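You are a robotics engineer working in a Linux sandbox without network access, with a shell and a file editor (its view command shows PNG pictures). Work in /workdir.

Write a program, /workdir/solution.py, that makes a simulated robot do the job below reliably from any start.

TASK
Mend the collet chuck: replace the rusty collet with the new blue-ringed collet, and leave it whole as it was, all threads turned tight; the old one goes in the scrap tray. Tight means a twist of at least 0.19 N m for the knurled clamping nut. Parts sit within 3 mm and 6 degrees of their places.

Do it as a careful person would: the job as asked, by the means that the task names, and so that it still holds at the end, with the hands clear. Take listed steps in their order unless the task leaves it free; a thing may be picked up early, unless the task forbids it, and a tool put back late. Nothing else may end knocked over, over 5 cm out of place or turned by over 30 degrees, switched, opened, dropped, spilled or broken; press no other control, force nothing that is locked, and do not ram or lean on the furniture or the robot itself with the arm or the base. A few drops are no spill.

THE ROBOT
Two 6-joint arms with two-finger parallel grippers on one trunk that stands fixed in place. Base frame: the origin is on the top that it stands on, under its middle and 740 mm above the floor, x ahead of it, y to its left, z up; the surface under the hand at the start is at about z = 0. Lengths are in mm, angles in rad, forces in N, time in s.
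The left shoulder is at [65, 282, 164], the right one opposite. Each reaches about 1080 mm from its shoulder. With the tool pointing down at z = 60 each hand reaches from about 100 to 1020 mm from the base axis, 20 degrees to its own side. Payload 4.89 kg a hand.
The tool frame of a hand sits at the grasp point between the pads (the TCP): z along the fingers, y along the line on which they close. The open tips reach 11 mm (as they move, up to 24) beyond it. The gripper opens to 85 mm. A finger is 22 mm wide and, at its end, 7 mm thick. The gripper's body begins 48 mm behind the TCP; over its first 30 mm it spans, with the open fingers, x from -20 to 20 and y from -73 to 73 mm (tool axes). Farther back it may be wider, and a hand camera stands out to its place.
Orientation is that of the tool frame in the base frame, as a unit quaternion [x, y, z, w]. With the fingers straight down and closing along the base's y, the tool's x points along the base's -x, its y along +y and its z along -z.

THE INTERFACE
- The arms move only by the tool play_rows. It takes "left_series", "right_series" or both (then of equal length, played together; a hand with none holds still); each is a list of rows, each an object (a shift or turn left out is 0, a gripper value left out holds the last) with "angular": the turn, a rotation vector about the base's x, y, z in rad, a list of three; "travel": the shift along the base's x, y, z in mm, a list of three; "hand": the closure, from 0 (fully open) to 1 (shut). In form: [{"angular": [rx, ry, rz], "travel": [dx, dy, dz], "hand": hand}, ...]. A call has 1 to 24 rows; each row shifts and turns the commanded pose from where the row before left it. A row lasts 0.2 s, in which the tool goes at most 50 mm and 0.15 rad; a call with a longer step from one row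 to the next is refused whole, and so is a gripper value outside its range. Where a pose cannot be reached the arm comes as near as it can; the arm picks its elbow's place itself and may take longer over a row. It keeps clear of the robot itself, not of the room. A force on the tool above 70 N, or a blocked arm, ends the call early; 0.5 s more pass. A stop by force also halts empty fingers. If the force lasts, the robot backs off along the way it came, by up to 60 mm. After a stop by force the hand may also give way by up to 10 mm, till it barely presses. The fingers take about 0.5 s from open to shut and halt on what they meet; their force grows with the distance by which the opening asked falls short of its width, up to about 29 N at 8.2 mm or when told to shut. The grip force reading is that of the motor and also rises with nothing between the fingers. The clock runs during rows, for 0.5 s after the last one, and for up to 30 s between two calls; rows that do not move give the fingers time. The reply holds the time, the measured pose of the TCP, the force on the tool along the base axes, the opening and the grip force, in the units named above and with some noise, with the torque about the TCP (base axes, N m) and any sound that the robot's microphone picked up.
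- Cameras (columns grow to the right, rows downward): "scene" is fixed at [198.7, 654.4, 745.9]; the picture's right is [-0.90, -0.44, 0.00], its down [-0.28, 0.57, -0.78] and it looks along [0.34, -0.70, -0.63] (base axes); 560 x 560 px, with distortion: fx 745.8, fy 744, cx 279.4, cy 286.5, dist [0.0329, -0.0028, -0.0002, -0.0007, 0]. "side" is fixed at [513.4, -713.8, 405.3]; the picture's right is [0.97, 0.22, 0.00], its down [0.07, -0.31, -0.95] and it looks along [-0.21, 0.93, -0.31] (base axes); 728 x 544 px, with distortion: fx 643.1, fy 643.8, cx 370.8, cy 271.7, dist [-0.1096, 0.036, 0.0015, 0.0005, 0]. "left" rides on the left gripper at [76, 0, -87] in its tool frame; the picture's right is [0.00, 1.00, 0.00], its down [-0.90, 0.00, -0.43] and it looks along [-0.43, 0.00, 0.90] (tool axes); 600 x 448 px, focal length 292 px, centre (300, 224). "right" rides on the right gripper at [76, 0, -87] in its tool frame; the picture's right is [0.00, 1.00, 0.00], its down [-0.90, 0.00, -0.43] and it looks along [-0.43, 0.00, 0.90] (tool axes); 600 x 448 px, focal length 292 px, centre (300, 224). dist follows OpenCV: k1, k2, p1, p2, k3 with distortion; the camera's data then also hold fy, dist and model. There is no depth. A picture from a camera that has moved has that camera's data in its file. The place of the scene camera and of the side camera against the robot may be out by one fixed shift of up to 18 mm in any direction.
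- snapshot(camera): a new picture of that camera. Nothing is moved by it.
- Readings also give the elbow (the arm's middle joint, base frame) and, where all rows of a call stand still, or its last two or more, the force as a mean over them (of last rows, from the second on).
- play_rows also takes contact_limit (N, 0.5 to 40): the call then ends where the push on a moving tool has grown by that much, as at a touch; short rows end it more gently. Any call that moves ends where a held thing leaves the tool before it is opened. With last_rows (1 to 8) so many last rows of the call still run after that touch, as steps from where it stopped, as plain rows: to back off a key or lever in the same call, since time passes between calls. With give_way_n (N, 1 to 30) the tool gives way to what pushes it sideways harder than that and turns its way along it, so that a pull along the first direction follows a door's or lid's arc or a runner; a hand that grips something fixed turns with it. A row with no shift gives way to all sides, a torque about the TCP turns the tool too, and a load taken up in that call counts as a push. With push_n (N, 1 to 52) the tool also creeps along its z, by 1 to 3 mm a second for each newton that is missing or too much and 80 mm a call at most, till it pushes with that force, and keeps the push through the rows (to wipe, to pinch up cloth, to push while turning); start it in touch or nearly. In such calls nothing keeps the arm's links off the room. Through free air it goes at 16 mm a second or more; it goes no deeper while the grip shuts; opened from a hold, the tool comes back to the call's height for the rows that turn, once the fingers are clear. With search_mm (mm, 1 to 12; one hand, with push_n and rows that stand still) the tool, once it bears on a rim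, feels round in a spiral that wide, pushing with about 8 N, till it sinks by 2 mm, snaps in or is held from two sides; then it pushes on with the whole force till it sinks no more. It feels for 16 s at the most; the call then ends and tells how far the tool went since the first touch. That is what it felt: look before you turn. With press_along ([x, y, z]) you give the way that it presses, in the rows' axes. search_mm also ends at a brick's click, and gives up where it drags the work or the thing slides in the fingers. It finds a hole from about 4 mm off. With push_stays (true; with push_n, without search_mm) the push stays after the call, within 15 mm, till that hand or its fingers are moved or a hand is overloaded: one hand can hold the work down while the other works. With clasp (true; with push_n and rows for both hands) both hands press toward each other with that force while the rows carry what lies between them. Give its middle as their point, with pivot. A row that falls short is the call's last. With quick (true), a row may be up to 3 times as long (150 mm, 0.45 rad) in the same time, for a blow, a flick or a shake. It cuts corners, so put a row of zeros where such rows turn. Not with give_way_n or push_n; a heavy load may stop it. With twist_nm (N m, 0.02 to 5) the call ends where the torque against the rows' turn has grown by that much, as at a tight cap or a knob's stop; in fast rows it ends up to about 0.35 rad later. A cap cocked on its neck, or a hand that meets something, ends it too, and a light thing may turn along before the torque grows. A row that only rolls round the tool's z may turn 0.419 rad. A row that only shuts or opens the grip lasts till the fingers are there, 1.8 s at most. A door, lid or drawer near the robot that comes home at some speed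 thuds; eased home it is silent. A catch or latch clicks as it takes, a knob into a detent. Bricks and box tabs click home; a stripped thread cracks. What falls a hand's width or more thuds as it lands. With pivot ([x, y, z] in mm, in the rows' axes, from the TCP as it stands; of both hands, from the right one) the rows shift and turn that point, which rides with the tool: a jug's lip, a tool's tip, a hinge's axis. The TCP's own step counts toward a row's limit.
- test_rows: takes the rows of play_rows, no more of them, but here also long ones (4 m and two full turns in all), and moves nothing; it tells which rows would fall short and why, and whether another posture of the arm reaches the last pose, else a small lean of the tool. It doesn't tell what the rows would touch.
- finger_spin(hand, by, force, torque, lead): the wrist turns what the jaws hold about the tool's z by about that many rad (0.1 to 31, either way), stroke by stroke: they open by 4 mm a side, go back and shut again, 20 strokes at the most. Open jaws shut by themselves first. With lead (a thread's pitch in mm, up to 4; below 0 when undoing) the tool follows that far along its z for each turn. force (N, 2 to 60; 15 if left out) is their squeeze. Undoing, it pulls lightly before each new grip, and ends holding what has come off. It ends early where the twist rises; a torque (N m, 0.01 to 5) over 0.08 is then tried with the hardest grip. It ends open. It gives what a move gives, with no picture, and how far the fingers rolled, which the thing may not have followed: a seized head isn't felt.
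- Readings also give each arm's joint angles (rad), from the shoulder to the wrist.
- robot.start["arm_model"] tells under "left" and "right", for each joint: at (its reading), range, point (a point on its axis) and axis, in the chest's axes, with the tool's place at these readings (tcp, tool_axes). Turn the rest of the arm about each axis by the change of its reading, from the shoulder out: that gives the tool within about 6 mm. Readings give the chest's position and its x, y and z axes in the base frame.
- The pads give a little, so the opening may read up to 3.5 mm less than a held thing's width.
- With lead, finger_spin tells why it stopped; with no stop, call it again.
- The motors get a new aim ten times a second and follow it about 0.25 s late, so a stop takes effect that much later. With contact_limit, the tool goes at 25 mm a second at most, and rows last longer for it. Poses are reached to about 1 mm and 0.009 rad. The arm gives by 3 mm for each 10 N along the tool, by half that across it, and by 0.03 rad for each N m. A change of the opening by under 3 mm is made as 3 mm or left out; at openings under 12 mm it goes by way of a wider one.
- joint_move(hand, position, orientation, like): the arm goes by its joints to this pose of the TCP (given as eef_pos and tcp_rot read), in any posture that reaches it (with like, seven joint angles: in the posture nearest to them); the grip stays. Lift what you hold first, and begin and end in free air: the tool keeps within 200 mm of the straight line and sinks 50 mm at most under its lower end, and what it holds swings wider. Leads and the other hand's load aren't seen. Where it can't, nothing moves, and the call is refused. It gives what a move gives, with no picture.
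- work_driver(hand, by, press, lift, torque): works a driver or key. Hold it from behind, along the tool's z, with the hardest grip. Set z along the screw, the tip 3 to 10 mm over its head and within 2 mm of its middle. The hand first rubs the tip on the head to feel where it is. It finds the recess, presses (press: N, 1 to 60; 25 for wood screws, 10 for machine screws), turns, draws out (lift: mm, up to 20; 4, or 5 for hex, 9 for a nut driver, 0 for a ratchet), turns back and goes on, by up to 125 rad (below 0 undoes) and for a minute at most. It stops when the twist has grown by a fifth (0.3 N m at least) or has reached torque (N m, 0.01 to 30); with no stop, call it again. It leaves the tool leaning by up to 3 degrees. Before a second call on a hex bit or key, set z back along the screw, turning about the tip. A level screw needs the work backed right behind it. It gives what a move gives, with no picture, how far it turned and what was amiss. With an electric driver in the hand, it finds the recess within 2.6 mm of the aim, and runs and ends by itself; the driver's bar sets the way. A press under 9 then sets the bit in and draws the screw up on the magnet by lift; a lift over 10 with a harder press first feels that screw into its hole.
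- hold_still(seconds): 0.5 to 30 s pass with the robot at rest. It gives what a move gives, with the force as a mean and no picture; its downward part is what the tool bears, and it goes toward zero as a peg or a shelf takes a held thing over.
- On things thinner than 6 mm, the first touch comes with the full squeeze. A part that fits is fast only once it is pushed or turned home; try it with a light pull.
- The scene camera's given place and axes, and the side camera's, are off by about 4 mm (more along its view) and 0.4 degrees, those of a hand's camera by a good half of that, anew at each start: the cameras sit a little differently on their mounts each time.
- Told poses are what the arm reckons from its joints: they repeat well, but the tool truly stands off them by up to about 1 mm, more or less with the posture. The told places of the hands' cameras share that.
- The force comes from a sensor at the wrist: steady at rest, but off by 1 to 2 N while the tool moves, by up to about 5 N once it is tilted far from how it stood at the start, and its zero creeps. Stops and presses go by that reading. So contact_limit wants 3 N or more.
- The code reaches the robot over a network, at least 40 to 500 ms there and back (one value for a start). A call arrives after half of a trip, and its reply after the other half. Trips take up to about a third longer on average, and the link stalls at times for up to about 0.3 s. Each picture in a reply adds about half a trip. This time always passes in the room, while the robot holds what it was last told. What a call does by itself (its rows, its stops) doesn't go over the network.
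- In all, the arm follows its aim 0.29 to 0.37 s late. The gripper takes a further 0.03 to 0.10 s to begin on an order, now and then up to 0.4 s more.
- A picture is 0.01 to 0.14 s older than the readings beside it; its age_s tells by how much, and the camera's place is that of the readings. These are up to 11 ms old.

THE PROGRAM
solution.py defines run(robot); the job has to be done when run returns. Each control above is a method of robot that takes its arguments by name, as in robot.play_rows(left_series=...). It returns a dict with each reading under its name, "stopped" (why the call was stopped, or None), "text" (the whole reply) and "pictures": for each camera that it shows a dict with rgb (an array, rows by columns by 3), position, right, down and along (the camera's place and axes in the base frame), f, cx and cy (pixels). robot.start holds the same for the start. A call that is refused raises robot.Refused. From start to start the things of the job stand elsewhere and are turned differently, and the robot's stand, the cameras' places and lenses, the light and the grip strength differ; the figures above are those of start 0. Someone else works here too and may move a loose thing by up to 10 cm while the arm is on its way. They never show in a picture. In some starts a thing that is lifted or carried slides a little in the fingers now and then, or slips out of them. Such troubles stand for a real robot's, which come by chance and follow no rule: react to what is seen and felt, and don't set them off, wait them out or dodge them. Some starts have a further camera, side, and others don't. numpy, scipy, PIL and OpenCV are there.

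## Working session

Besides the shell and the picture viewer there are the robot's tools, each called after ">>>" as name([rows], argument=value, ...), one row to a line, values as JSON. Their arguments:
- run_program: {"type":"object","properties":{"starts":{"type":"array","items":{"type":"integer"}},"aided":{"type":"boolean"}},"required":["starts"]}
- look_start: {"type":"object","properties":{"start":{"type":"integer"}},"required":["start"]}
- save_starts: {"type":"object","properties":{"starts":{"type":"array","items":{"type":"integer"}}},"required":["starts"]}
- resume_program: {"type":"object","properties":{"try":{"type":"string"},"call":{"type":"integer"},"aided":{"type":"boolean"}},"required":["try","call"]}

Start 0 reads:
t: 0.0
left_eef_pos: [568.5, 302.5, 324.8]
left_tcp_rot: [0.0, 1.0, 0.0, 0.0]
left_contact_force: [0.0, 0.0, 0.0]
left_torque: [0.0, 0.0, 0.0]
left_gripper_width: 85.1
left_gripper_force: 0.0
left_joint angles: [-0.033, 0.03, 0.0, 1.597, 1.627, 1.571, -0.033]
left_elbow: [73.0, 413.1, 589.1]
right_eef_pos: [525.9, -195.0, 371.9]
right_tcp_rot: [0.0, 1.0, 0.0, 0.001]
right_contact_force: [0.0, 0.0, 0.0]
right_torque: [0.0, 0.0, 0.0]
right_gripper_width: 85.1
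right_gripper_force: 0.1
right_joint angles: [0.188, 0.019, 0.0, 1.487, 1.51, 1.571, 0.188]
right_elbow: [67.1, -412.0, 588.9]
chest position: [0.0, -0.0, 163.9]
chest axes: [[1.0, -0.0004, 0.0], [0.0004, 1.0, 0.0], [0.0, 0.0, 1.0]]
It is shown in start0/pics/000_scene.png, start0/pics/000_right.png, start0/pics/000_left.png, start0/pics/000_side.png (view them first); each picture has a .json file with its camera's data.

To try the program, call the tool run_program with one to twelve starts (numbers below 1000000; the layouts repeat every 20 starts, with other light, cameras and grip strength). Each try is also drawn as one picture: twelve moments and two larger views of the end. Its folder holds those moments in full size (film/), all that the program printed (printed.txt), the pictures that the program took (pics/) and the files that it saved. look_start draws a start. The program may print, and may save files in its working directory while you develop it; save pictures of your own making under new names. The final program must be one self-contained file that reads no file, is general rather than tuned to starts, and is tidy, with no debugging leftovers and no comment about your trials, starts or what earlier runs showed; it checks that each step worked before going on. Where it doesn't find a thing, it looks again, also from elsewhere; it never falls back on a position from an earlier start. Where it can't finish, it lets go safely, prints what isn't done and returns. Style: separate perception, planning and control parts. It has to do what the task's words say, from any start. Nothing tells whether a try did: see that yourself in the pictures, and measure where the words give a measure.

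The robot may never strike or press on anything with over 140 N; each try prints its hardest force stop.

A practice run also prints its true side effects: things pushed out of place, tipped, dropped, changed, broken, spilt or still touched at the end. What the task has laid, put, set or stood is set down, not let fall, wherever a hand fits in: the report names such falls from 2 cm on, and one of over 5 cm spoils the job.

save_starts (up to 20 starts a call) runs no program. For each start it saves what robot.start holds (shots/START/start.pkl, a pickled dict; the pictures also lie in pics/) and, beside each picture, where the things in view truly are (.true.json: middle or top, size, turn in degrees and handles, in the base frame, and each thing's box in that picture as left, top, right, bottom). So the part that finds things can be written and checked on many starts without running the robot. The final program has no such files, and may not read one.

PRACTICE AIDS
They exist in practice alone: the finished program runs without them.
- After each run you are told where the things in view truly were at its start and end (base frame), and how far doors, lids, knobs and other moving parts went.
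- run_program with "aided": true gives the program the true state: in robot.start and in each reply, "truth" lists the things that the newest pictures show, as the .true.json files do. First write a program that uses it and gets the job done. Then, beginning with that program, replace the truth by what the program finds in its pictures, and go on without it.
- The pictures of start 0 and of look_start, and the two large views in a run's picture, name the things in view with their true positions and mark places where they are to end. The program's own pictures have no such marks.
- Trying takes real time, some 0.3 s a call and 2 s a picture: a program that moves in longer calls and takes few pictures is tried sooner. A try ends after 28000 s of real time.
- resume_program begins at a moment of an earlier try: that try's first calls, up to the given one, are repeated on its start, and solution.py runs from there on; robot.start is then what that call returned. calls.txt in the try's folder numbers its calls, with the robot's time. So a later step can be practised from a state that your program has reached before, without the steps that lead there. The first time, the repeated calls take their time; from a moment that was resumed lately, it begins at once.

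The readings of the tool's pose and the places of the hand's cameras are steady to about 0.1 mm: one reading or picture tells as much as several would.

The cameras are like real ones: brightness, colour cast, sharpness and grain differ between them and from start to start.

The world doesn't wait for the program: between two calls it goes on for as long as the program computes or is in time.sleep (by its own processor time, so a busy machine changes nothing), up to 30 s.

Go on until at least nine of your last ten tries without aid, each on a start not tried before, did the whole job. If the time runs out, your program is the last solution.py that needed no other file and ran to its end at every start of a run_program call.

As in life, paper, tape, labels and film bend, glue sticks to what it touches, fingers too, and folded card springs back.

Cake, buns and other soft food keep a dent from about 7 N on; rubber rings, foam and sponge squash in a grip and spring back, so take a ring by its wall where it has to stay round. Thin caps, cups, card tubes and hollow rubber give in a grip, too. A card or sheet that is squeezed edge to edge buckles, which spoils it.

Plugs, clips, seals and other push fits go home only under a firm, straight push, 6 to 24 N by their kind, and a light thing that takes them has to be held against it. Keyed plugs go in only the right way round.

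```bash
cd /workdir; ls -laR . | head -50; cat start0/pics/*.json; nproc; python3 -c "import cv2,scipy,numpy;print(cv2.__version__,scipy.__version__,numpy.__version__)"
```

```text
.:
total 16
drwxr-xr-x  4 agent agent 4096 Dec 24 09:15 .
drwxr-xr-x 22 root  root  4096 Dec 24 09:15 ..
drwxr-xr-x  2 agent agent 4096 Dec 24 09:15 pics
drwxr-xr-x  3 agent agent 4096 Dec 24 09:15 start0

./pics:
total 8
drwxr-xr-x 2 agent agent 4096 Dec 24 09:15 .
drwxr-xr-x 4 agent agent 4096 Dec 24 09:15 ..

./start0:
total 12
drwxr-xr-x 3 agent agent 4096 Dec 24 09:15 .
drwxr-xr-x 4 agent agent 4096 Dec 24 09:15 ..
drwxr-xr-x 2 agent agent 4096 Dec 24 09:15 pics

./start0/pics:
total 1616
drwxr-xr-x 2 agent agent   4096 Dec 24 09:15 .
drwxr-xr-x 3 agent agent   4096 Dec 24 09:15 ..
-rw-r--r-- 1 agent agent    191 Jan  1  1970 000_left.json
-rw-r--r-- 1 agent agent 404457 Jan  1  1970 000_left.png
-rw-r--r-- 1 agent agent    193 Jan  1  1970 000_right.json
-rw-r--r-- 1 agent agent 314338 Jan  1  1970 000_right.png
-rw-r--r-- 1 agent agent    276 Jan  1  1970 000_scene.json
-rw-r--r-- 1 agent agent 409667 Jan  1  1970 000_scene.png
-rw-r--r-- 1 agent agent    272 Jan  1  1970 000_side.json
-rw-r--r-- 1 agent agent 493536 Jan  1  1970 000_side.png
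{"position": [492.2, 302.0, 411.6], "right": [-0.0, 1.0, -0.0009], "down": [0.9029, 0.0004, 0.4298], "along": [0.4298, -0.0008, -0.9029], "f": 291.6, "cx": 300.0, "cy": 224.0, "age_s": 0.038}{"position": [450.0, -195.3, 459.2], "right": [-0.0007, 1.0, 0.0002], "down": [0.9021, 0.0005, 0.4315], "along": [0.4315, 0.0005, -0.9021], "f": 291.6, "cx": 300.0, "cy": 224.0, "age_s": 0.023}{"position": [198.7, 654.4, 745.9], "right": [-0.8969, -0.4421, 0.0], "down": [-0.2794, 0.5667, -0.7751], "along": [0.3427, -0.6952, -0.6319], "f": 745.8, "cx": 279.4, "cy": 286.5, "fy": 744.0, "dist": [0.0329, -0.0028, -0.0002, -0.0007, 0], "model": "radial", "age_s": 0.043}{"position": [513.4, -713.8, 405.3], "right": [0.9749, 0.2225, 0.0], "down": [0.0698, -0.3059, -0.9495], "along": [-0.2113, 0.9257, -0.3137], "f": 643.1, "cx": 370.8, "cy": 271.7, "fy": 643.8, "dist": [-0.1096, 0.036, 0.0015, 0.0005, 0], "model": "radial", "age_s": 0.018}2
4.12.0 1.16.1 2.3.5
```

View /workdir/start0/pics/000_scene.png

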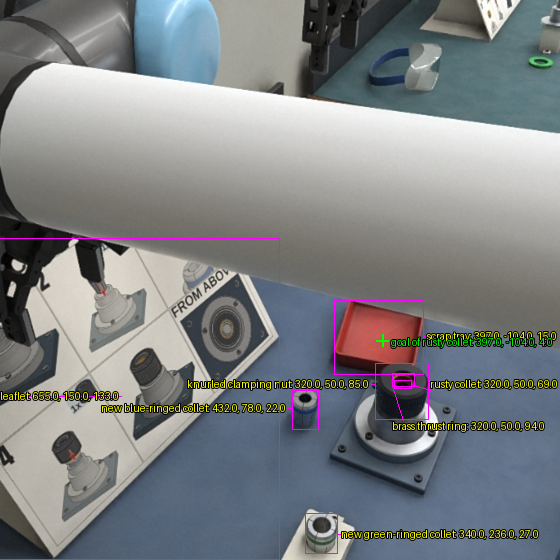

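View /workdir/start0/pics/000_right.png

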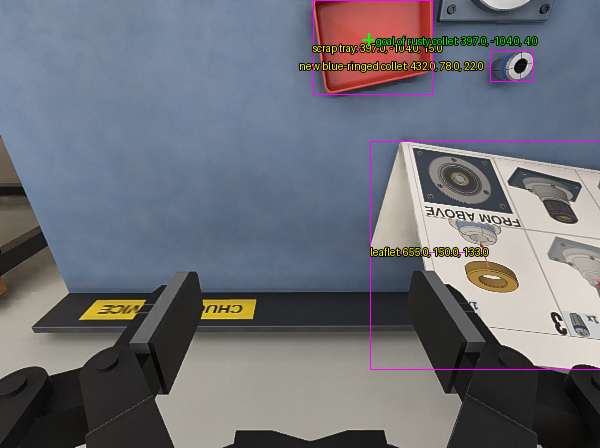

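View /workdir/start0/pics/000_left.png

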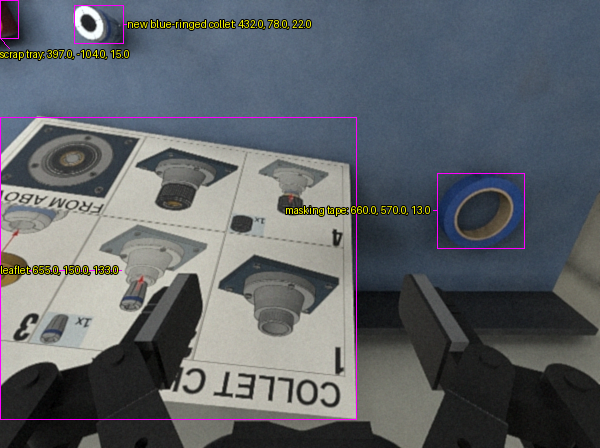

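View /workdir/start0/pics/000_side.png

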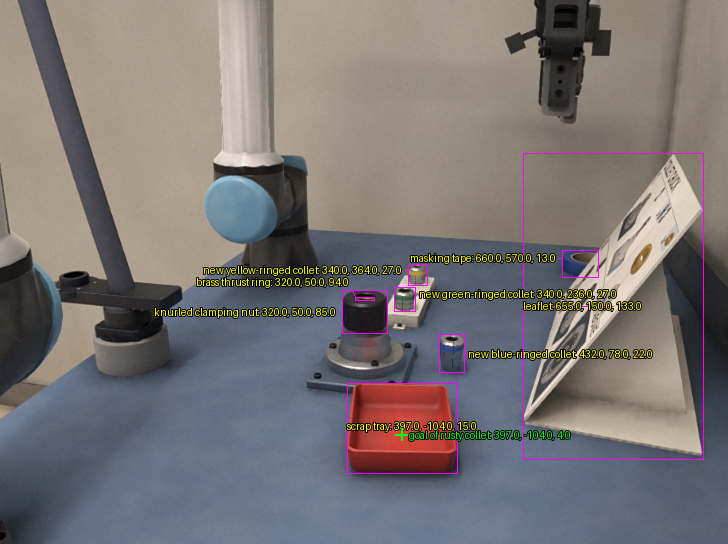

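>>> save_starts(starts=[0,1,2,3,4,5,6,7,8,9,10,11,12,13,14,15,16,17,18,19])

```text
shots/0: start.pkl, pics/000_scene.true.json, pics/000_right.true.json, pics/000_left.true.json, pics/000_side.true.json
shots/1: start.pkl, pics/000_scene.true.json, pics/000_right.true.json, pics/000_left.true.json, pics/000_side.true.json
shots/2: start.pkl, pics/000_scene.true.json, pics/000_right.true.json, pics/000_left.true.json, pics/000_side.true.json
shots/3: start.pkl, pics/000_scene.true.json, pics/000_right.true.json, pics/000_left.true.json, pics/000_side.true.json
shots/4: start.pkl, pics/000_scene.true.json, pics/000_right.true.json, pics/000_left.true.json, pics/000_side.true.json
shots/5: start.pkl, pics/000_scene.true.json, pics/000_right.true.json, pics/000_left.true.json, pics/000_side.true.json
shots/6: start.pkl, pics/000_scene.true.json, pics/000_right.true.json, pics/000_left.true.json, pics/000_side.true.json
shots/7: start.pkl, pics/000_scene.true.json, pics/000_right.true.json, pics/000_left.true.json, pics/000_side.true.json
shots/8: start.pkl, pics/000_scene.true.json, pics/000_right.true.json, pics/000_left.true.json, pics/000_side.true.json
shots/9: start.pkl, pics/000_scene.true.json, pics/000_right.true.json, pics/000_left.true.json, pics/000_side.true.json
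shots/10: start.pkl, pics/000_scene.true.json, pics/000_right.true.json, pics/000_left.true.json, pics/000_side.true.json
shots/11: start.pkl, pics/000_scene.true.json, pics/000_right.true.json, pics/000_left.true.json, pics/000_side.true.json
shots/12: start.pkl, pics/000_scene.true.json, pics/000_right.true.json, pics/000_left.true.json, pics/000_side.true.json
shots/13: start.pkl, pics/000_scene.true.json, pics/000_right.true.json, pics/000_left.true.json, pics/000_side.true.json
shots/14: start.pkl, pics/000_scene.true.json, pics/000_right.true.json, pics/000_left.true.json, pics/000_side.true.json
shots/15: start.pkl, pics/000_scene.true.json, pics/000_right.true.json, pics/000_left.true.json, pics/000_side.true.json
shots/16: start.pkl, pics/000_scene.true.json, pics/000_right.true.json, pics/000_left.true.json, pics/000_side.true.json
shots/17: start.pkl, pics/000_scene.true.json, pics/000_right.true.json, pics/000_left.true.json, pics/000_side.true.json
shots/18: start.pkl, pics/000_scene.true.json, pics/000_right.true.json, pics/000_left.true.json, pics/000_side.true.json
shots/19: start.pkl, pics/000_scene.true.json, pics/000_right.true.json, pics/000_left.true.json, pics/000_side.true.json
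```

```bash
cd /workdir; ls shots/0 shots/0/pics; cat shots/0/pics/000_side.true.json; python3 -c "
import pickle
d=pickle.load(open('shots/0/start.pkl','rb'))
for k,v in d.items():
    if k=='pictures':
        for c,p in v.items(): print(c,{a:(b if a!='rgb' else b.shape) for a,b in p.items()})
    else: print(k,repr(v))
"
```

```text
shots/0:
pics
start.pkl

shots/0/pics:
000_left.json
000_left.png
000_left.true.json
000_right.json
000_right.png
000_right.true.json
000_scene.json
000_scene.png
000_scene.true.json
000_side.json
000_side.png
000_side.true.json
{"time_s": 0.0, "things": [{"name": "new blue-ringed collet", "centre": [432.0, 78.0, 22.0], "size": [33.0, 33.0, 44.0], "yaw": -166.0, "tilt": 0, "foot_top_z": [0.0, 44.0], "box": [439, 334, 464, 372]}, {"name": "brass thrust ring", "centre": [320.0, 50.0, 94.0], "size": [41.0, 41.0, 9.0], "yaw": -90.0, "tilt": 0, "foot_top_z": [90.0, 99.0], "box": [355, 297, 374, 300]}, {"name": "knurled clamping nut", "centre": [320.0, 50.0, 85.0], "size": [58.0, 58.0, 38.0], "yaw": -90.0, "tilt": 0, "foot_top_z": [66.0, 104.0], "box": [342, 290, 387, 333]}, {"name": "rusty collet", "centre": [320.0, 50.0, 69.0], "size": [33.0, 33.0, 44.0], "yaw": -90.0, "tilt": 0, "foot_top_z": [47.0, 91.0]}, {"name": "scrap tray", "top": [397.0, -104.0, 4.0], "size": [128.0, 98.0], "yaw": -79.0}, {"name": "leaflet", "centre": [655.0, 150.0, 133.0], "size": [420.0, 193.0, 265.0], "yaw": -99.0, "tilt": 0, "foot_top_z": [0.0, 265.0], "box": [523, 153, 703, 459]}, {"name": "new yellow-ringed collet", "centre": [340.0, 364.0, 27.0], "size": [33.0, 33.0, 44.0], "yaw": -90.0, "tilt": 0, "foot_top_z": [5.0, 49.0], "box": [408, 264, 427, 285]}, {"name": "new green-ringed collet", "centre": [340.0, 236.0, 27.0], "size": [33.0, 33.0, 44.0], "yaw": -90.0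, "tilt": 0, "foot_top_z": [5.0, 49.0], "box": [394, 287, 415, 311]}, {"name": "scrap tray", "centre": [397.0, -104.0, 15.0], "size": [140.0, 110.0, 30.0], "yaw": -79.0, "tilt": 0, "foot_top_z": [0.0, 30.0], "box": [347, 383, 457, 473]}, {"name": "masking tape", "centre": [660.0, 570.0, 13.0], "size": [112.0, 112.0, 25.0], "yaw": -72.0, "tilt": 0, "foot_top_z": [0.0, 25.0], "box": [562, 250, 598, 277]}]}stopped None
text 't: 0.0\nleft_eef_pos: [568.5, 302.5, 324.8]\nleft_tcp_rot: [0.0, 1.0, 0.0, 0.0]\nleft_contact_force: [0.0, 0.0, 0.0]\nleft_torque: [0.0, 0.0, 0.0]\nleft_gripper_width: 85.1\nleft_gripper_force: 0.0\nleft_joint angles: [-0.033, 0.03, 0.0, 1.597, 1.627, 1.571, -0.033]\nleft_elbow: [73.0, 413.1, 589.1]\nright_eef_pos: [525.9, -195.0, 371.9]\nright_tcp_rot: [0.0, 1.0, 0.0, 0.001]\nright_contact_force: [0.0, 0.0, 0.0]\nright_torque: [0.0, 0.0, 0.0]\nright_gripper_width: 85.1\nright_gripper_force: 0.1\nright_joint angles: [0.188, 0.019, 0.0, 1.487, 1.51, 1.571, 0.188]\nright_elbow: [67.1, -412.0, 588.9]\nchest position: [0.0, -0.0, 163.9]\nchest axes: [[1.0, -0.0004, 0.0], [0.0004, 1.0, 0.0], [0.0, 0.0, 1.0]]'
t 0.0
left_eef_pos [568.5, 302.5, 324.8]
left_tcp_rot [0.0, 1.0, 0.0, 0.0]
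left_contact_force [0.0, 0.0, 0.0]
left_torque [0.0, 0.0, 0.0]
left_gripper_width 85.1
left_gripper_force 0.0
left_joint angles [-0.033, 0.03, 0.0, 1.597, 1.627, 1.571, -0.033]
left_elbow [73.0, 413.1, 589.1]
right_eef_pos [525.9, -195.0, 371.9]
right_tcp_rot [0.0, 1.0, 0.0, 0.001]
right_contact_force [0.0, 0.0, 0.0]
right_torque [0.0, 0.0, 0.0]
right_gripper_width 85.1
right_gripper_force 0.1
right_joint angles [0.188, 0.019, 0.0, 1.487, 1.51, 1.571, 0.188]
right_elbow [67.1, -412.0, 588.9]
chest position [0.0, -0.0, 163.9]
chest axes [[1.0, -0.0004, 0.0], [0.0004, 1.0, 0.0], [0.0, 0.0, 1.0]]
scene {'position': array([198.7, 654.4, 745.9]), 'right': array([-0.8969, -0.4421,  0.    ]), 'down': array([-0.2794,  0.5667, -0.7751]), 'along': array([ 0.3427, -0.6952, -0.6319]), 'f': 745.8, 'cx': 279.4, 'cy': 286.5, 'fy': 744.0, 'dist': array([ 0.0329, -0.0028, -0.0002, -0.0007,  0.    ]), 'model': 'radial', 'age_s': 0.043, 'rgb': (560, 560, 3)}
right {'position': array([ 450. , -195.3,  459.2]), 'right': array([-7.e-04,  1.e+00,  2.e-04]), 'down': array([9.021e-01, 5.000e-04, 4.315e-01]), 'along': array([ 4.315e-01,  5.000e-04, -9.021e-01]), 'f': 291.6, 'cx': 300.0, 'cy': 224.0, 'age_s': 0.023, 'rgb': (448, 600, 3)}
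left {'position': array([492.2, 302. , 411.6]), 'right': array([-0.e+00,  1.e+00, -9.e-04]), 'down': array([9.029e-01, 4.000e-04, 4.298e-01]), 'along': array([ 4.298e-01, -8.000e-04, -9.029e-01]), 'f': 291.6, 'cx': 300.0, 'cy': 224.0, 'age_s': 0.038, 'rgb': (448, 600, 3)}
side {'position': array([ 513.4, -713.8,  405.3]), 'right': array([0.9749, 0.2225, 0.    ]), 'down': array([ 0.0698, -0.3059, -0.9495]), 'along': array([-0.2113,  0.9257, -0.3137]), 'f': 643.1, 'cx': 370.8, 'cy': 271.7, 'fy': 643.8, 'dist': array([-0.1096,  0.036 ,  0.0015,  0.0005,  0.    ]), 'model': 'radial', 'age_s': 0.018, 'rgb': (544, 728, 3)}
arm_model {'left': {'at': [-0.03351, 0.03054, 0.0, 1.59645, 1.62665, 1.57045, -0.03351], 'range': [[-2.96706, 2.96706], [-1.65806, 1.95477], [0.0, 0.0], [0.03491, 2.86234], [-1.15192, 4.76475], [-2.96706, 2.96706], [-3.05433, 3.05433]], 'point': [[60.0, 420.0, 0.0], [64.6, 282.1, 0.0], [64.6, 282.1, 0.0], [73.2, 413.4, 424.8], [464.4, 426.5, 402.8], [468.6, 299.6, 402.8], [568.5, 302.9, 302.8]], 'axis': [[0.0, 0.0, -1.0], [-0.0334, 0.9994, 0.0], [0.0, 0.0, 0.0], [-0.0334, 0.9994, 0.0], [0.0334, -0.9994, 0.0], [0.9994, 0.0334, -0.0003], [0.0002, 0.0004, 1.0]], 'slides': [False, False, False, False, False, False, False], 'tcp': [568.5, 302.8, 160.8], 'tool_axes': [[-1.0, 0.0001, 0.0002], [0.0001, 1.0, -0.0004], [-0.0002, -0.0004, -1.0]]}, 'right': {'at': [0.18815, 0.01972, 0.0, 1.48772, 1.50919, 1.57045, 0.18797], 'range': [[-2.96706, 2.96706], [-1.65806, 1.95477], [0.0, 0.0], [0.03491, 2.86234], [-1.15192, 4.76475], [-2.96706, 2.96706], [-3.05433, 3.05433]], 'point': [[60.0, -420.0, 0.0], [34.2, -284.4, 0.0], [34.2, -284.4, 0.0], [66.9, -411.6, 425.0], [451.2, -338.4, 449.8], [427.4, -213.6, 449.8], [525.8, -194.8, 350.0]], 'axis': [[0.0, 0.0, 1.0], [-0.1871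, 0.9823, 0.0], [0.0, 0.0, 0.0], [-0.1871, 0.9823, 0.0], [0.1871, -0.9823, 0.0], [-0.9823, -0.1871, -0.0018], [0.0018, 0.0006, -1.0]], 'slides': [False, False, False, False, False, False, False], 'tcp': [526.1, -194.8, 208.0], 'tool_axes': [[-1.0, -0.0003, -0.0018], [-0.0003, 1.0, 0.0006], [0.0018, 0.0006, -1.0]]}}
```

```bash
cd /workdir; mkdir -p dev; cat > dev/common.py <<'E'
import json,pickle,glob,numpy as np
def load(s):
    d=pickle.load(open(f'/workdir/shots/{s}/start.pkl','rb'))
    T={}
    for f in sorted(glob.glob(f'/workdir/shots/{s}/pics/*.true.json')):
        cam=f.split('_')[-1].split('.')[0]
        for t in json.load(open(f))['things']:
            if 'centre' in t:
                T.setdefault(t['name'],dict(t,cams=[]))
                if 'box' in t: T[t['name']]['cams'].append(cam)
    return d,T
E
python3 -c "
import sys; sys.path.insert(0,'dev')
from common import *
for s in range(20):
    d,T=load(s)
    print('==',s,d['left_eef_pos'],d['right_eef_pos'],d['chest position'],[ (c,p['position'].tolist()) for c,p in d['pictures'].items() if c in('scene','side')])
    for n,t in sorted(T.items()): print('   ',n,t['centre'],t['size'],t['yaw'],t['tilt'],''.join(c[:2] for c in t['cams']))
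"
```

```text
== 0 [568.5, 302.5, 324.8] [525.9, -195.0, 371.9] [0.0, -0.0, 163.9] [('scene', [198.7, 654.4, 745.9]), ('side', [513.4, -713.8, 405.3])]
    brass thrust ring [320.0, 50.0, 94.0] [41.0, 41.0, 9.0] -90.0 0 scsi
    knurled clamping nut [320.0, 50.0, 85.0] [58.0, 58.0, 38.0] -90.0 0 scsi
    leaflet [655.0, 150.0, 133.0] [420.0, 193.0, 265.0] -99.0 0 leriscsi
    masking tape [660.0, 570.0, 13.0] [112.0, 112.0, 25.0] -72.0 0 lesi
    new blue-ringed collet [432.0, 78.0, 22.0] [33.0, 33.0, 44.0] -166.0 0 leriscsi
    new green-ringed collet [340.0, 236.0, 27.0] [33.0, 33.0, 44.0] -90.0 0 scsi
    new yellow-ringed collet [340.0, 364.0, 27.0] [33.0, 33.0, 44.0] -90.0 0 si
    rusty collet [320.0, 50.0, 69.0] [33.0, 33.0, 44.0] -90.0 0 sc
    scrap tray [397.0, -104.0, 15.0] [140.0, 110.0, 30.0] -79.0 0 leriscsi
== 1 [597.4, 321.8, 377.2] [526.2, -193.8, 279.8] [0.0, -0.0, 164.1] [('scene', [307.3, 724.5, 799.9]), ('side', [95.5, 55.3, 1119.5])]
    brass thrust ring [320.0, 50.0, 94.0] [41.0, 41.0, 9.0] -90.0 0 scsi
    knurled clamping nut [320.0, 50.0, 85.0] [58.0, 58.0, 38.0] -90.0 0 scsi
    leaflet [642.0, 39.0, 133.0] [420.0, 193.0, 265.0] -86.0 0 leriscsi
    masking tape [660.0, 570.0, 13.0] [112.0, 112.0, 25.0] -72.0 0 lesi
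    new blue-ringed collet [136.0, 147.0, 22.0] [33.0, 33.0, 44.0] -158.0 0 scsi
    new green-ringed collet [340.0, 236.0, 27.0] [33.0, 33.0, 44.0] -90.0 0 scsi
    new yellow-ringed collet [340.0, 364.0, 27.0] [33.0, 33.0, 44.0] -90.0 0 scsi
    rusty collet [320.0, 50.0, 69.0] [33.0, 33.0, 44.0] -90.0 0 scsi
    scrap tray [291.0, -218.0, 15.0] [140.0, 110.0, 30.0] -118.0 0 scsi
== 2 [545.6, 132.6, 345.5] [611.4, -314.8, 281.6] [-0.0, -0.1, 163.9] [('scene', [28.8, 673.3, 705.6]), ('side', [169.5, -896.6, 335.8])]
    brass thrust ring [320.0, 0.0, 94.0] [41.0, 41.0, 9.0] -90.0 0 sc
    knurled clamping nut [320.0, 0.0, 85.0] [58.0, 58.0, 38.0] -90.0 0 scsi
    leaflet [648.0, 111.0, 133.0] [420.0, 193.0, 265.0] -100.0 0 leriscsi
    new blue-ringed collet [167.0, 64.0, 22.0] [33.0, 33.0, 44.0] 103.0 0 scsi
    new green-ringed collet [340.0, 186.0, 27.0] [33.0, 33.0, 44.0] -90.0 0 sc
    new yellow-ringed collet [340.0, 314.0, 27.0] [33.0, 33.0, 44.0] -90.0 0 scsi
    rusty collet [320.0, 0.0, 69.0] [33.0, 33.0, 44.0] -90.0 0 sc
== 3 [486.6, 404.5, 378.2] [555.7, -74.7, 304.8] [0.1, 0.0, 164.0] [('scene', [-948.8, -545.2, 969.8]), ('side', [-395.5, -270.2, 528.3])]
    brass thrust ring [320.0, 50.0, 94.0] [41.0, 41.0, 9.0] -90.0 0 scsi
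    knurled clamping nut [320.0, 50.0, 85.0] [58.0, 58.0, 38.0] -90.0 0 scsi
    leaflet [565.0, 144.0, 133.0] [420.0, 193.0, 265.0] -108.0 0 leriscsi
    masking tape [660.0, 570.0, 13.0] [112.0, 112.0, 25.0] -72.0 0 lescsi
    new blue-ringed collet [264.0, 285.0, 22.0] [33.0, 33.0, 44.0] 158.0 0 scsi
    new green-ringed collet [340.0, 236.0, 27.0] [33.0, 33.0, 44.0] -90.0 0 lesi
    new yellow-ringed collet [340.0, 364.0, 27.0] [33.0, 33.0, 44.0] -90.0 0 lescsi
    scrap tray [243.0, -128.0, 15.0] [140.0, 110.0, 30.0] -103.0 0 scsi
== 4 [453.5, 408.9, 387.2] [475.0, 12.3, 292.4] [-0.2, -0.1, 163.9] [('scene', [-91.6, 11.8, 825.0]), ('side', [450.8, -676.4, 546.1])]
    brass thrust ring [220.0, 100.0, 94.0] [41.0, 41.0, 9.0] -90.0 0 scsi
    knurled clamping nut [220.0, 100.0, 85.0] [58.0, 58.0, 38.0] -90.0 0 scsi
    leaflet [497.0, 158.0, 133.0] [420.0, 193.0, 265.0] -82.0 0 leriscsi
    masking tape [560.0, 620.0, 13.0] [112.0, 112.0, 25.0] -72.0 0 lesc
    new blue-ringed collet [98.0, 235.0, 22.0] [33.0, 33.0, 44.0] -154.0 0 scsi
    new green-ringed collet [240.0, 286.0, 27.0] [33.0, 33.0, 44.0] -90.0 0 scsi
    new yellow-ringed collet [240.0, 414.0, 27.0] [33.0, 33.0, 44.0] -90.0 0 scsi
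    rusty collet [220.0, 100.0, 69.0] [33.0, 33.0, 44.0] -90.0 0 sc
    scrap tray [204.0, -133.0, 15.0] [140.0, 110.0, 30.0] -61.0 0 scsi
== 5 [540.6, 149.5, 378.7] [494.4, -265.1, 299.4] [0.2, 0.1, 163.9] [('scene', [-550.1, 455.9, 1051.6]), ('side', [312.1, -873.1, 515.0])]
    brass thrust ring [170.0, 0.0, 94.0] [41.0, 41.0, 9.0] -90.0 0 scsi
    knurled clamping nut [170.0, 0.0, 85.0] [58.0, 58.0, 38.0] -90.0 0 scsi
    leaflet [474.0, -11.0, 133.0] [420.0, 193.0, 265.0] -79.0 0 leriscsi
    new blue-ringed collet [299.0, 114.0, 22.0] [33.0, 33.0, 44.0] -141.0 0 scsi
    rusty collet [170.0, 0.0, 69.0] [33.0, 33.0, 44.0] -90.0 0 sc
== 6 [560.3, -23.9, 325.2] [385.8, -563.8, 384.5] [-0.1, -0.2, 164.1] [('scene', [233.0, 467.9, 596.9]), ('side', [509.7, -1361.0, 536.8])]
    brass thrust ring [220.0, -100.0, 94.0] [41.0, 41.0, 9.0] -90.0 0 sc
    knurled clamping nut [220.0, -100.0, 85.0] [58.0, 58.0, 38.0] -90.0 0 scsi
    leaflet [535.0, -118.0, 133.0] [420.0, 193.0, 265.0] -103.0 0 leriscsi
    new blue-ringed collet [344.0, -167.0, 22.0] [33.0, 33.0, 44.0] 119.0 0 riscsi
    new green-ringed collet [240.0, 86.0, 27.0] [33.0, 33.0, 44.0] -90.0 0 scsi
    rusty collet [220.0, -100.0, 69.0] [33.0, 33.0, 44.0] -90.0 0 sc
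    scrap tray [249.0, -386.0, 15.0] [140.0, 110.0, 30.0] -98.0 0 riscsi
== 7 [556.3, 73.8, 314.0] [565.4, -319.8, 344.2] [0.0, 0.1, 164.1] [('scene', [12.9, -741.9, 607.9]), ('side', [486.6, 631.2, 461.9])]
    brass thrust ring [270.0, -50.0, 94.0] [41.0, 41.0, 9.0] -90.0 0 scsi
    knurled clamping nut [270.0, -50.0, 85.0] [58.0, 58.0, 38.0] -90.0 0 scsi
    leaflet [593.0, -171.0, 133.0] [420.0, 193.0, 265.0] -88.0 0 leriscsi
    new blue-ringed collet [402.0, 97.0, 22.0] [33.0, 33.0, 44.0] -132.0 0 lescsi
    new green-ringed collet [290.0, 136.0, 27.0] [33.0, 33.0, 44.0] -90.0 0 scsi
    new yellow-ringed collet [290.0, 264.0, 27.0] [33.0, 33.0, 44.0] -90.0 0 scsi
    scrap tray [342.0, -255.0, 15.0] [140.0, 110.0, 30.0] -112.0 0 leriscsi
== 8 [471.1, 59.4, 388.8] [556.8, -412.6, 359.1] [0.1, -0.1, 164.1] [('scene', [299.5, 613.4, 686.9]), ('side', [-548.9, -1419.9, 753.8])]
    brass thrust ring [320.0, -100.0, 94.0] [41.0, 41.0, 9.0] -90.0 0 lesc
    knurled clamping nut [320.0, -100.0, 85.0] [58.0, 58.0, 38.0] -90.0 0 lescsi
    leaflet [585.0, -199.0, 133.0] [420.0, 193.0, 265.0] -96.0 0 leriscsi
    new blue-ringed collet [209.0, 154.0, 22.0] [33.0, 33.0, 44.0] -36.0 0 scsi
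    new green-ringed collet [340.0, 86.0, 27.0] [33.0, 33.0, 44.0] -90.0 0 lesc
    new yellow-ringed collet [340.0, 214.0, 27.0] [33.0, 33.0, 44.0] -90.0 0 lesc
    rusty collet [320.0, -100.0, 69.0] [33.0, 33.0, 44.0] -90.0 0 lesc
== 9 [460.0, 116.6, 378.9] [442.6, -406.0, 355.8] [-0.0, 0.0, 163.8] [('scene', [8.4, -1165.3, 770.2]), ('side', [-266.2, -2131.9, 626.2])]
    brass thrust ring [270.0, -50.0, 94.0] [41.0, 41.0, 9.0] -90.0 0 sc
    knurled clamping nut [270.0, -50.0, 85.0] [58.0, 58.0, 38.0] -90.0 0 scsi
    leaflet [563.0, -133.0, 133.0] [420.0, 193.0, 265.0] -85.0 0 leriscsi
    new blue-ringed collet [375.0, 50.0, 22.0] [33.0, 33.0, 44.0] 42.0 0 lescsi
    new green-ringed collet [290.0, 136.0, 27.0] [33.0, 33.0, 44.0] -90.0 0 lescsi
    new yellow-ringed collet [290.0, 264.0, 27.0] [33.0, 33.0, 44.0] -90.0 0 lescsi
== 10 [548.4, 466.9, 348.9] [388.3, -13.3, 379.8] [-0.1, -0.1, 164.1] [('scene', [-90.0, 18.9, 827.5]), ('side', [186.6, 129.6, 1133.1])]
    brass thrust ring [270.0, 100.0, 94.0] [41.0, 41.0, 9.0] -90.0 0 risi
    knurled clamping nut [270.0, 100.0, 85.0] [58.0, 58.0, 38.0] -90.0 0 riscsi
    leaflet [545.0, 160.0, 133.0] [420.0, 193.0, 265.0] -100.0 0 leriscsi
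    masking tape [610.0, 620.0, 13.0] [112.0, 112.0, 25.0] -72.0 0 lescsi
    new blue-ringed collet [188.0, 355.0, 22.0] [33.0, 33.0, 44.0] 125.0 0 si
    new green-ringed collet [290.0, 286.0, 27.0] [33.0, 33.0, 44.0] -90.0 0 riscsi
    new yellow-ringed collet [290.0, 414.0, 27.0] [33.0, 33.0, 44.0] -90.0 0 scsi
    rusty collet [270.0, 100.0, 69.0] [33.0, 33.0, 44.0] -90.0 0 riscsi
    scrap tray [382.0, -210.0, 15.0] [140.0, 110.0, 30.0] -122.0 0 riscsi
== 11 [599.8, 427.6, 321.3] [537.0, -163.0, 370.9] [0.1, 0.1, 163.9] [('scene', [605.6, -818.0, 980.6]), ('side', [-58.0, -675.3, 474.4])]
    brass thrust ring [320.0, 50.0, 94.0] [41.0, 41.0, 9.0] -90.0 0 scsi
    knurled clamping nut [320.0, 50.0, 85.0] [58.0, 58.0, 38.0] -90.0 0 scsi
    leaflet [536.0, 4.0, 133.0] [420.0, 193.0, 265.0] -91.0 0 leriscsi
    masking tape [660.0, 570.0, 13.0] [112.0, 112.0, 25.0] -72.0 0 lesi
    new blue-ringed collet [423.0, 299.0, 22.0] [33.0, 33.0, 44.0] 60.0 0 scsi
    new green-ringed collet [340.0, 236.0, 27.0] [33.0, 33.0, 44.0] -90.0 0 scsi
    new yellow-ringed collet [340.0, 364.0, 27.0] [33.0, 33.0, 44.0] -90.0 0 si
    rusty collet [320.0, 50.0, 69.0] [33.0, 33.0, 44.0] -90.0 0 sc
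== 12 [549.7, 113.4, 296.1] [631.6, -465.4, 349.6] [0.1, 0.1, 164.0] [('scene', [196.2, -829.2, 779.5]), ('side', [-57.7, -84.2, 1048.1])]
    brass thrust ring [320.0, 0.0, 94.0] [41.0, 41.0, 9.0] -90.0 0 scsi
    knurled clamping nut [320.0, 0.0, 85.0] [58.0, 58.0, 38.0] -90.0 0 scsi
    leaflet [640.0, 90.0, 133.0] [420.0, 193.0, 265.0] -89.0 0 leriscsi
    new blue-ringed collet [433.0, -20.0, 22.0] [33.0, 33.0, 44.0] -151.0 0 lescsi
    new green-ringed collet [340.0, 186.0, 27.0] [33.0, 33.0, 44.0] -90.0 0 scsi
    new yellow-ringed collet [340.0, 314.0, 27.0] [33.0, 33.0, 44.0] -90.0 0 scsi
    rusty collet [320.0, 0.0, 69.0] [33.0, 33.0, 44.0] -90.0 0 si
== 13 [539.5, 154.0, 380.1] [519.1, -333.6, 323.3] [0.1, 0.0, 164.0] [('scene', [-95.7, -7.2, 821.5]), ('side', [-1.2, -0.0, 1036.6])]
    brass thrust ring [270.0, 0.0, 94.0] [41.0, 41.0, 9.0] -90.0 0 scsi
    knurled clamping nut [270.0, 0.0, 85.0] [58.0, 58.0, 38.0] -90.0 0 scsi
    leaflet [447.0, 110.0, 133.0] [420.0, 193.0, 265.0] -88.0 0 leriscsi
    new blue-ringed collet [136.0, 20.0, 22.0] [33.0, 33.0, 44.0] -32.0 0 scsi
    new green-ringed collet [290.0, 186.0, 27.0] [33.0, 33.0, 44.0] -90.0 0 scsi
    rusty collet [270.0, 0.0, 69.0] [33.0, 33.0, 44.0] -90.0 0 scsi
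    scrap tray [408.0, -270.0, 15.0] [140.0, 110.0, 30.0] -118.0 0 leriscsi
== 14 [550.4, 108.2, 308.7] [537.7, -391.9, 359.4] [0.1, -0.0, 164.1] [('scene', [161.3, -870.4, 595.1]), ('side', [527.3, 643.1, 317.0])]
    brass thrust ring [220.0, -50.0, 94.0] [41.0, 41.0, 9.0] -90.0 0 scsi
    knurled clamping nut [220.0, -50.0, 85.0] [58.0, 58.0, 38.0] -90.0 0 scsi
    leaflet [487.0, -117.0, 133.0] [420.0, 193.0, 265.0] -79.0 0 leriscsi
    new blue-ringed collet [297.0, 62.0, 22.0] [33.0, 33.0, 44.0] -149.0 0 scsi
    new green-ringed collet [240.0, 136.0, 27.0] [33.0, 33.0, 44.0] -90.0 0 scsi
    new yellow-ringed collet [240.0, 264.0, 27.0] [33.0, 33.0, 44.0] -90.0 0 scsi
== 15 [513.8, 340.1, 280.8] [530.9, -181.6, 365.8] [0.1, -0.0, 164.1] [('scene', [3.7, 405.1, 881.5]), ('side', [260.8, -834.5, 336.5])]
    brass thrust ring [320.0, 50.0, 94.0] [41.0, 41.0, 9.0] -90.0 0 sc
    knurled clamping nut [320.0, 50.0, 85.0] [58.0, 58.0, 38.0] -90.0 0 scsi
    leaflet [634.0, 60.0, 133.0] [420.0, 193.0, 265.0] -97.0 0 leriscsi
    masking tape [660.0, 570.0, 13.0] [112.0, 112.0, 25.0] -72.0 0 lesi
    new blue-ringed collet [442.0, 275.0, 22.0] [33.0, 33.0, 44.0] 37.0 0 lescsi
    new green-ringed collet [340.0, 236.0, 27.0] [33.0, 33.0, 44.0] -90.0 0 sc
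    new yellow-ringed collet [340.0, 364.0, 27.0] [33.0, 33.0, 44.0] -90.0 0 si
    rusty collet [320.0, 50.0, 69.0] [33.0, 33.0, 44.0] -90.0 0 sc
    scrap tray [278.0, -262.0, 15.0] [140.0, 110.0, 30.0] -115.0 0 scsi
== 16 [561.0, -14.0, 354.4] [613.9, -470.3, 354.4] [0.1, 0.2, 163.9] [('scene', [95.6, 591.1, 633.9]), ('side', [249.0, -1048.6, 330.1])]
    brass thrust ring [320.0, -100.0, 94.0] [41.0, 41.0, 9.0] -90.0 0 sc
    knurled clamping nut [320.0, -100.0, 85.0] [58.0, 58.0, 38.0] -90.0 0 scsi
    leaflet [547.0, -13.0, 133.0] [420.0, 193.0, 265.0] -95.0 0 leriscsi
    new blue-ringed collet [238.0, 90.0, 22.0] [33.0, 33.0, 44.0] 87.0 0 scsi
    new green-ringed collet [340.0, 86.0, 27.0] [33.0, 33.0, 44.0] -90.0 0 sc
    rusty collet [320.0, -100.0, 69.0] [33.0, 33.0, 44.0] -90.0 0 sc
    scrap tray [448.0, -353.0, 15.0] [140.0, 110.0, 30.0] -93.0 0 leriscsi
== 17 [386.9, -34.9, 380.6] [529.8, -610.6, 362.6] [-0.1, 0.0, 164.0] [('scene', [-62.1, 280.1, 838.9]), ('side', [217.3, -1146.4, 385.8])]
    brass thrust ring [270.0, -100.0, 94.0] [41.0, 41.0, 9.0] -90.0 0 lesc
    knurled clamping nut [270.0, -100.0, 85.0] [58.0, 58.0, 38.0] -90.0 0 lescsi
    leaflet [502.0, -61.0, 133.0] [420.0, 193.0, 265.0] -86.0 0 leriscsi
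    new blue-ringed collet [232.0, -218.0, 22.0] [33.0, 33.0, 44.0] -61.0 0 lescsi
    new green-ringed collet [290.0, 86.0, 27.0] [33.0, 33.0, 44.0] -90.0 0 lesc
    new yellow-ringed collet [290.0, 214.0, 27.0] [33.0, 33.0, 44.0] -90.0 0 lesi
    rusty collet [270.0, -100.0, 69.0] [33.0, 33.0, 44.0] -90.0 0 lesc
== 18 [558.8, 50.1, 376.0] [594.4, -433.5, 376.6] [0.1, -0.0, 164.1] [('scene', [-529.6, -864.1, 910.0]), ('side', [314.9, -1027.5, 439.9])]
    brass thrust ring [220.0, -50.0, 94.0] [41.0, 41.0, 9.0] -90.0 0 sc
    knurled clamping nut [220.0, -50.0, 85.0] [58.0, 58.0, 38.0] -90.0 0 scsi
    leaflet [494.0, -35.0, 133.0] [420.0, 193.0, 265.0] -94.0 0 leriscsi
    new blue-ringed collet [318.0, 142.0, 22.0] [33.0, 33.0, 44.0] -70.0 0 scsi
== 19 [491.9, 270.0, 344.9] [533.3, -172.7, 291.9] [-0.2, 0.1, 164.1] [('scene', [21.4, -666.1, 1091.8]), ('side', [-8.9, -1386.0, 809.8])]
    brass thrust ring [270.0, 50.0, 94.0] [41.0, 41.0, 9.0] -90.0 0 scsi
    knurled clamping nut [270.0, 50.0, 85.0] [58.0, 58.0, 38.0] -90.0 0 scsi
    leaflet [572.0, 118.0, 133.0] [420.0, 193.0, 265.0] -81.0 0 leriscsi
    new blue-ringed collet [369.0, 230.0, 22.0] [33.0, 33.0, 44.0] 138.0 0 lescsi
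    new green-ringed collet [290.0, 236.0, 27.0] [33.0, 33.0, 44.0] -90.0 0 scsi
    new yellow-ringed collet [290.0, 364.0, 27.0] [33.0, 33.0, 44.0] -90.0 0 scsi
    rusty collet [270.0, 50.0, 69.0] [33.0, 33.0, 44.0] -90.0 0 sc
    scrap tray [302.0, -173.0, 15.0] [140.0, 110.0, 30.0] -125.0 0 scsi
```

```bash
cd /workdir; cat > dev/mont.py <<'E'
import sys; sys.path.insert(0,'dev')
from common import *
import cv2
for cam in ['scene','side']:
  for k in range(2):
    ims=[]
    for s in range(10*k,10*k+10):
        d,T=load(s)
        im=d['pictures'][cam]['rgb'][:,:,::-1]
        sc=min(480/im.shape[1],400/im.shape[0])
        im=cv2.resize(im,None,fx=sc,fy=sc,interpolation=cv2.INTER_AREA)
        c=np.zeros((400,480,3),np.uint8); c[:im.shape[0],:im.shape[1]]=im
        cv2.putText(c,str(s),(5,25),0,0.8,(0,255,255),2)
        ims.append(c)
    ims+= [np.zeros_like(c)]*2
    cv2.imwrite(f'dev/m_{cam}{k}.jpg',np.vstack([np.hstack(ims[i*4:i*4+4]) for i in range(3)]))
E
python3 dev/mont.py
```

```text
(no output)
```

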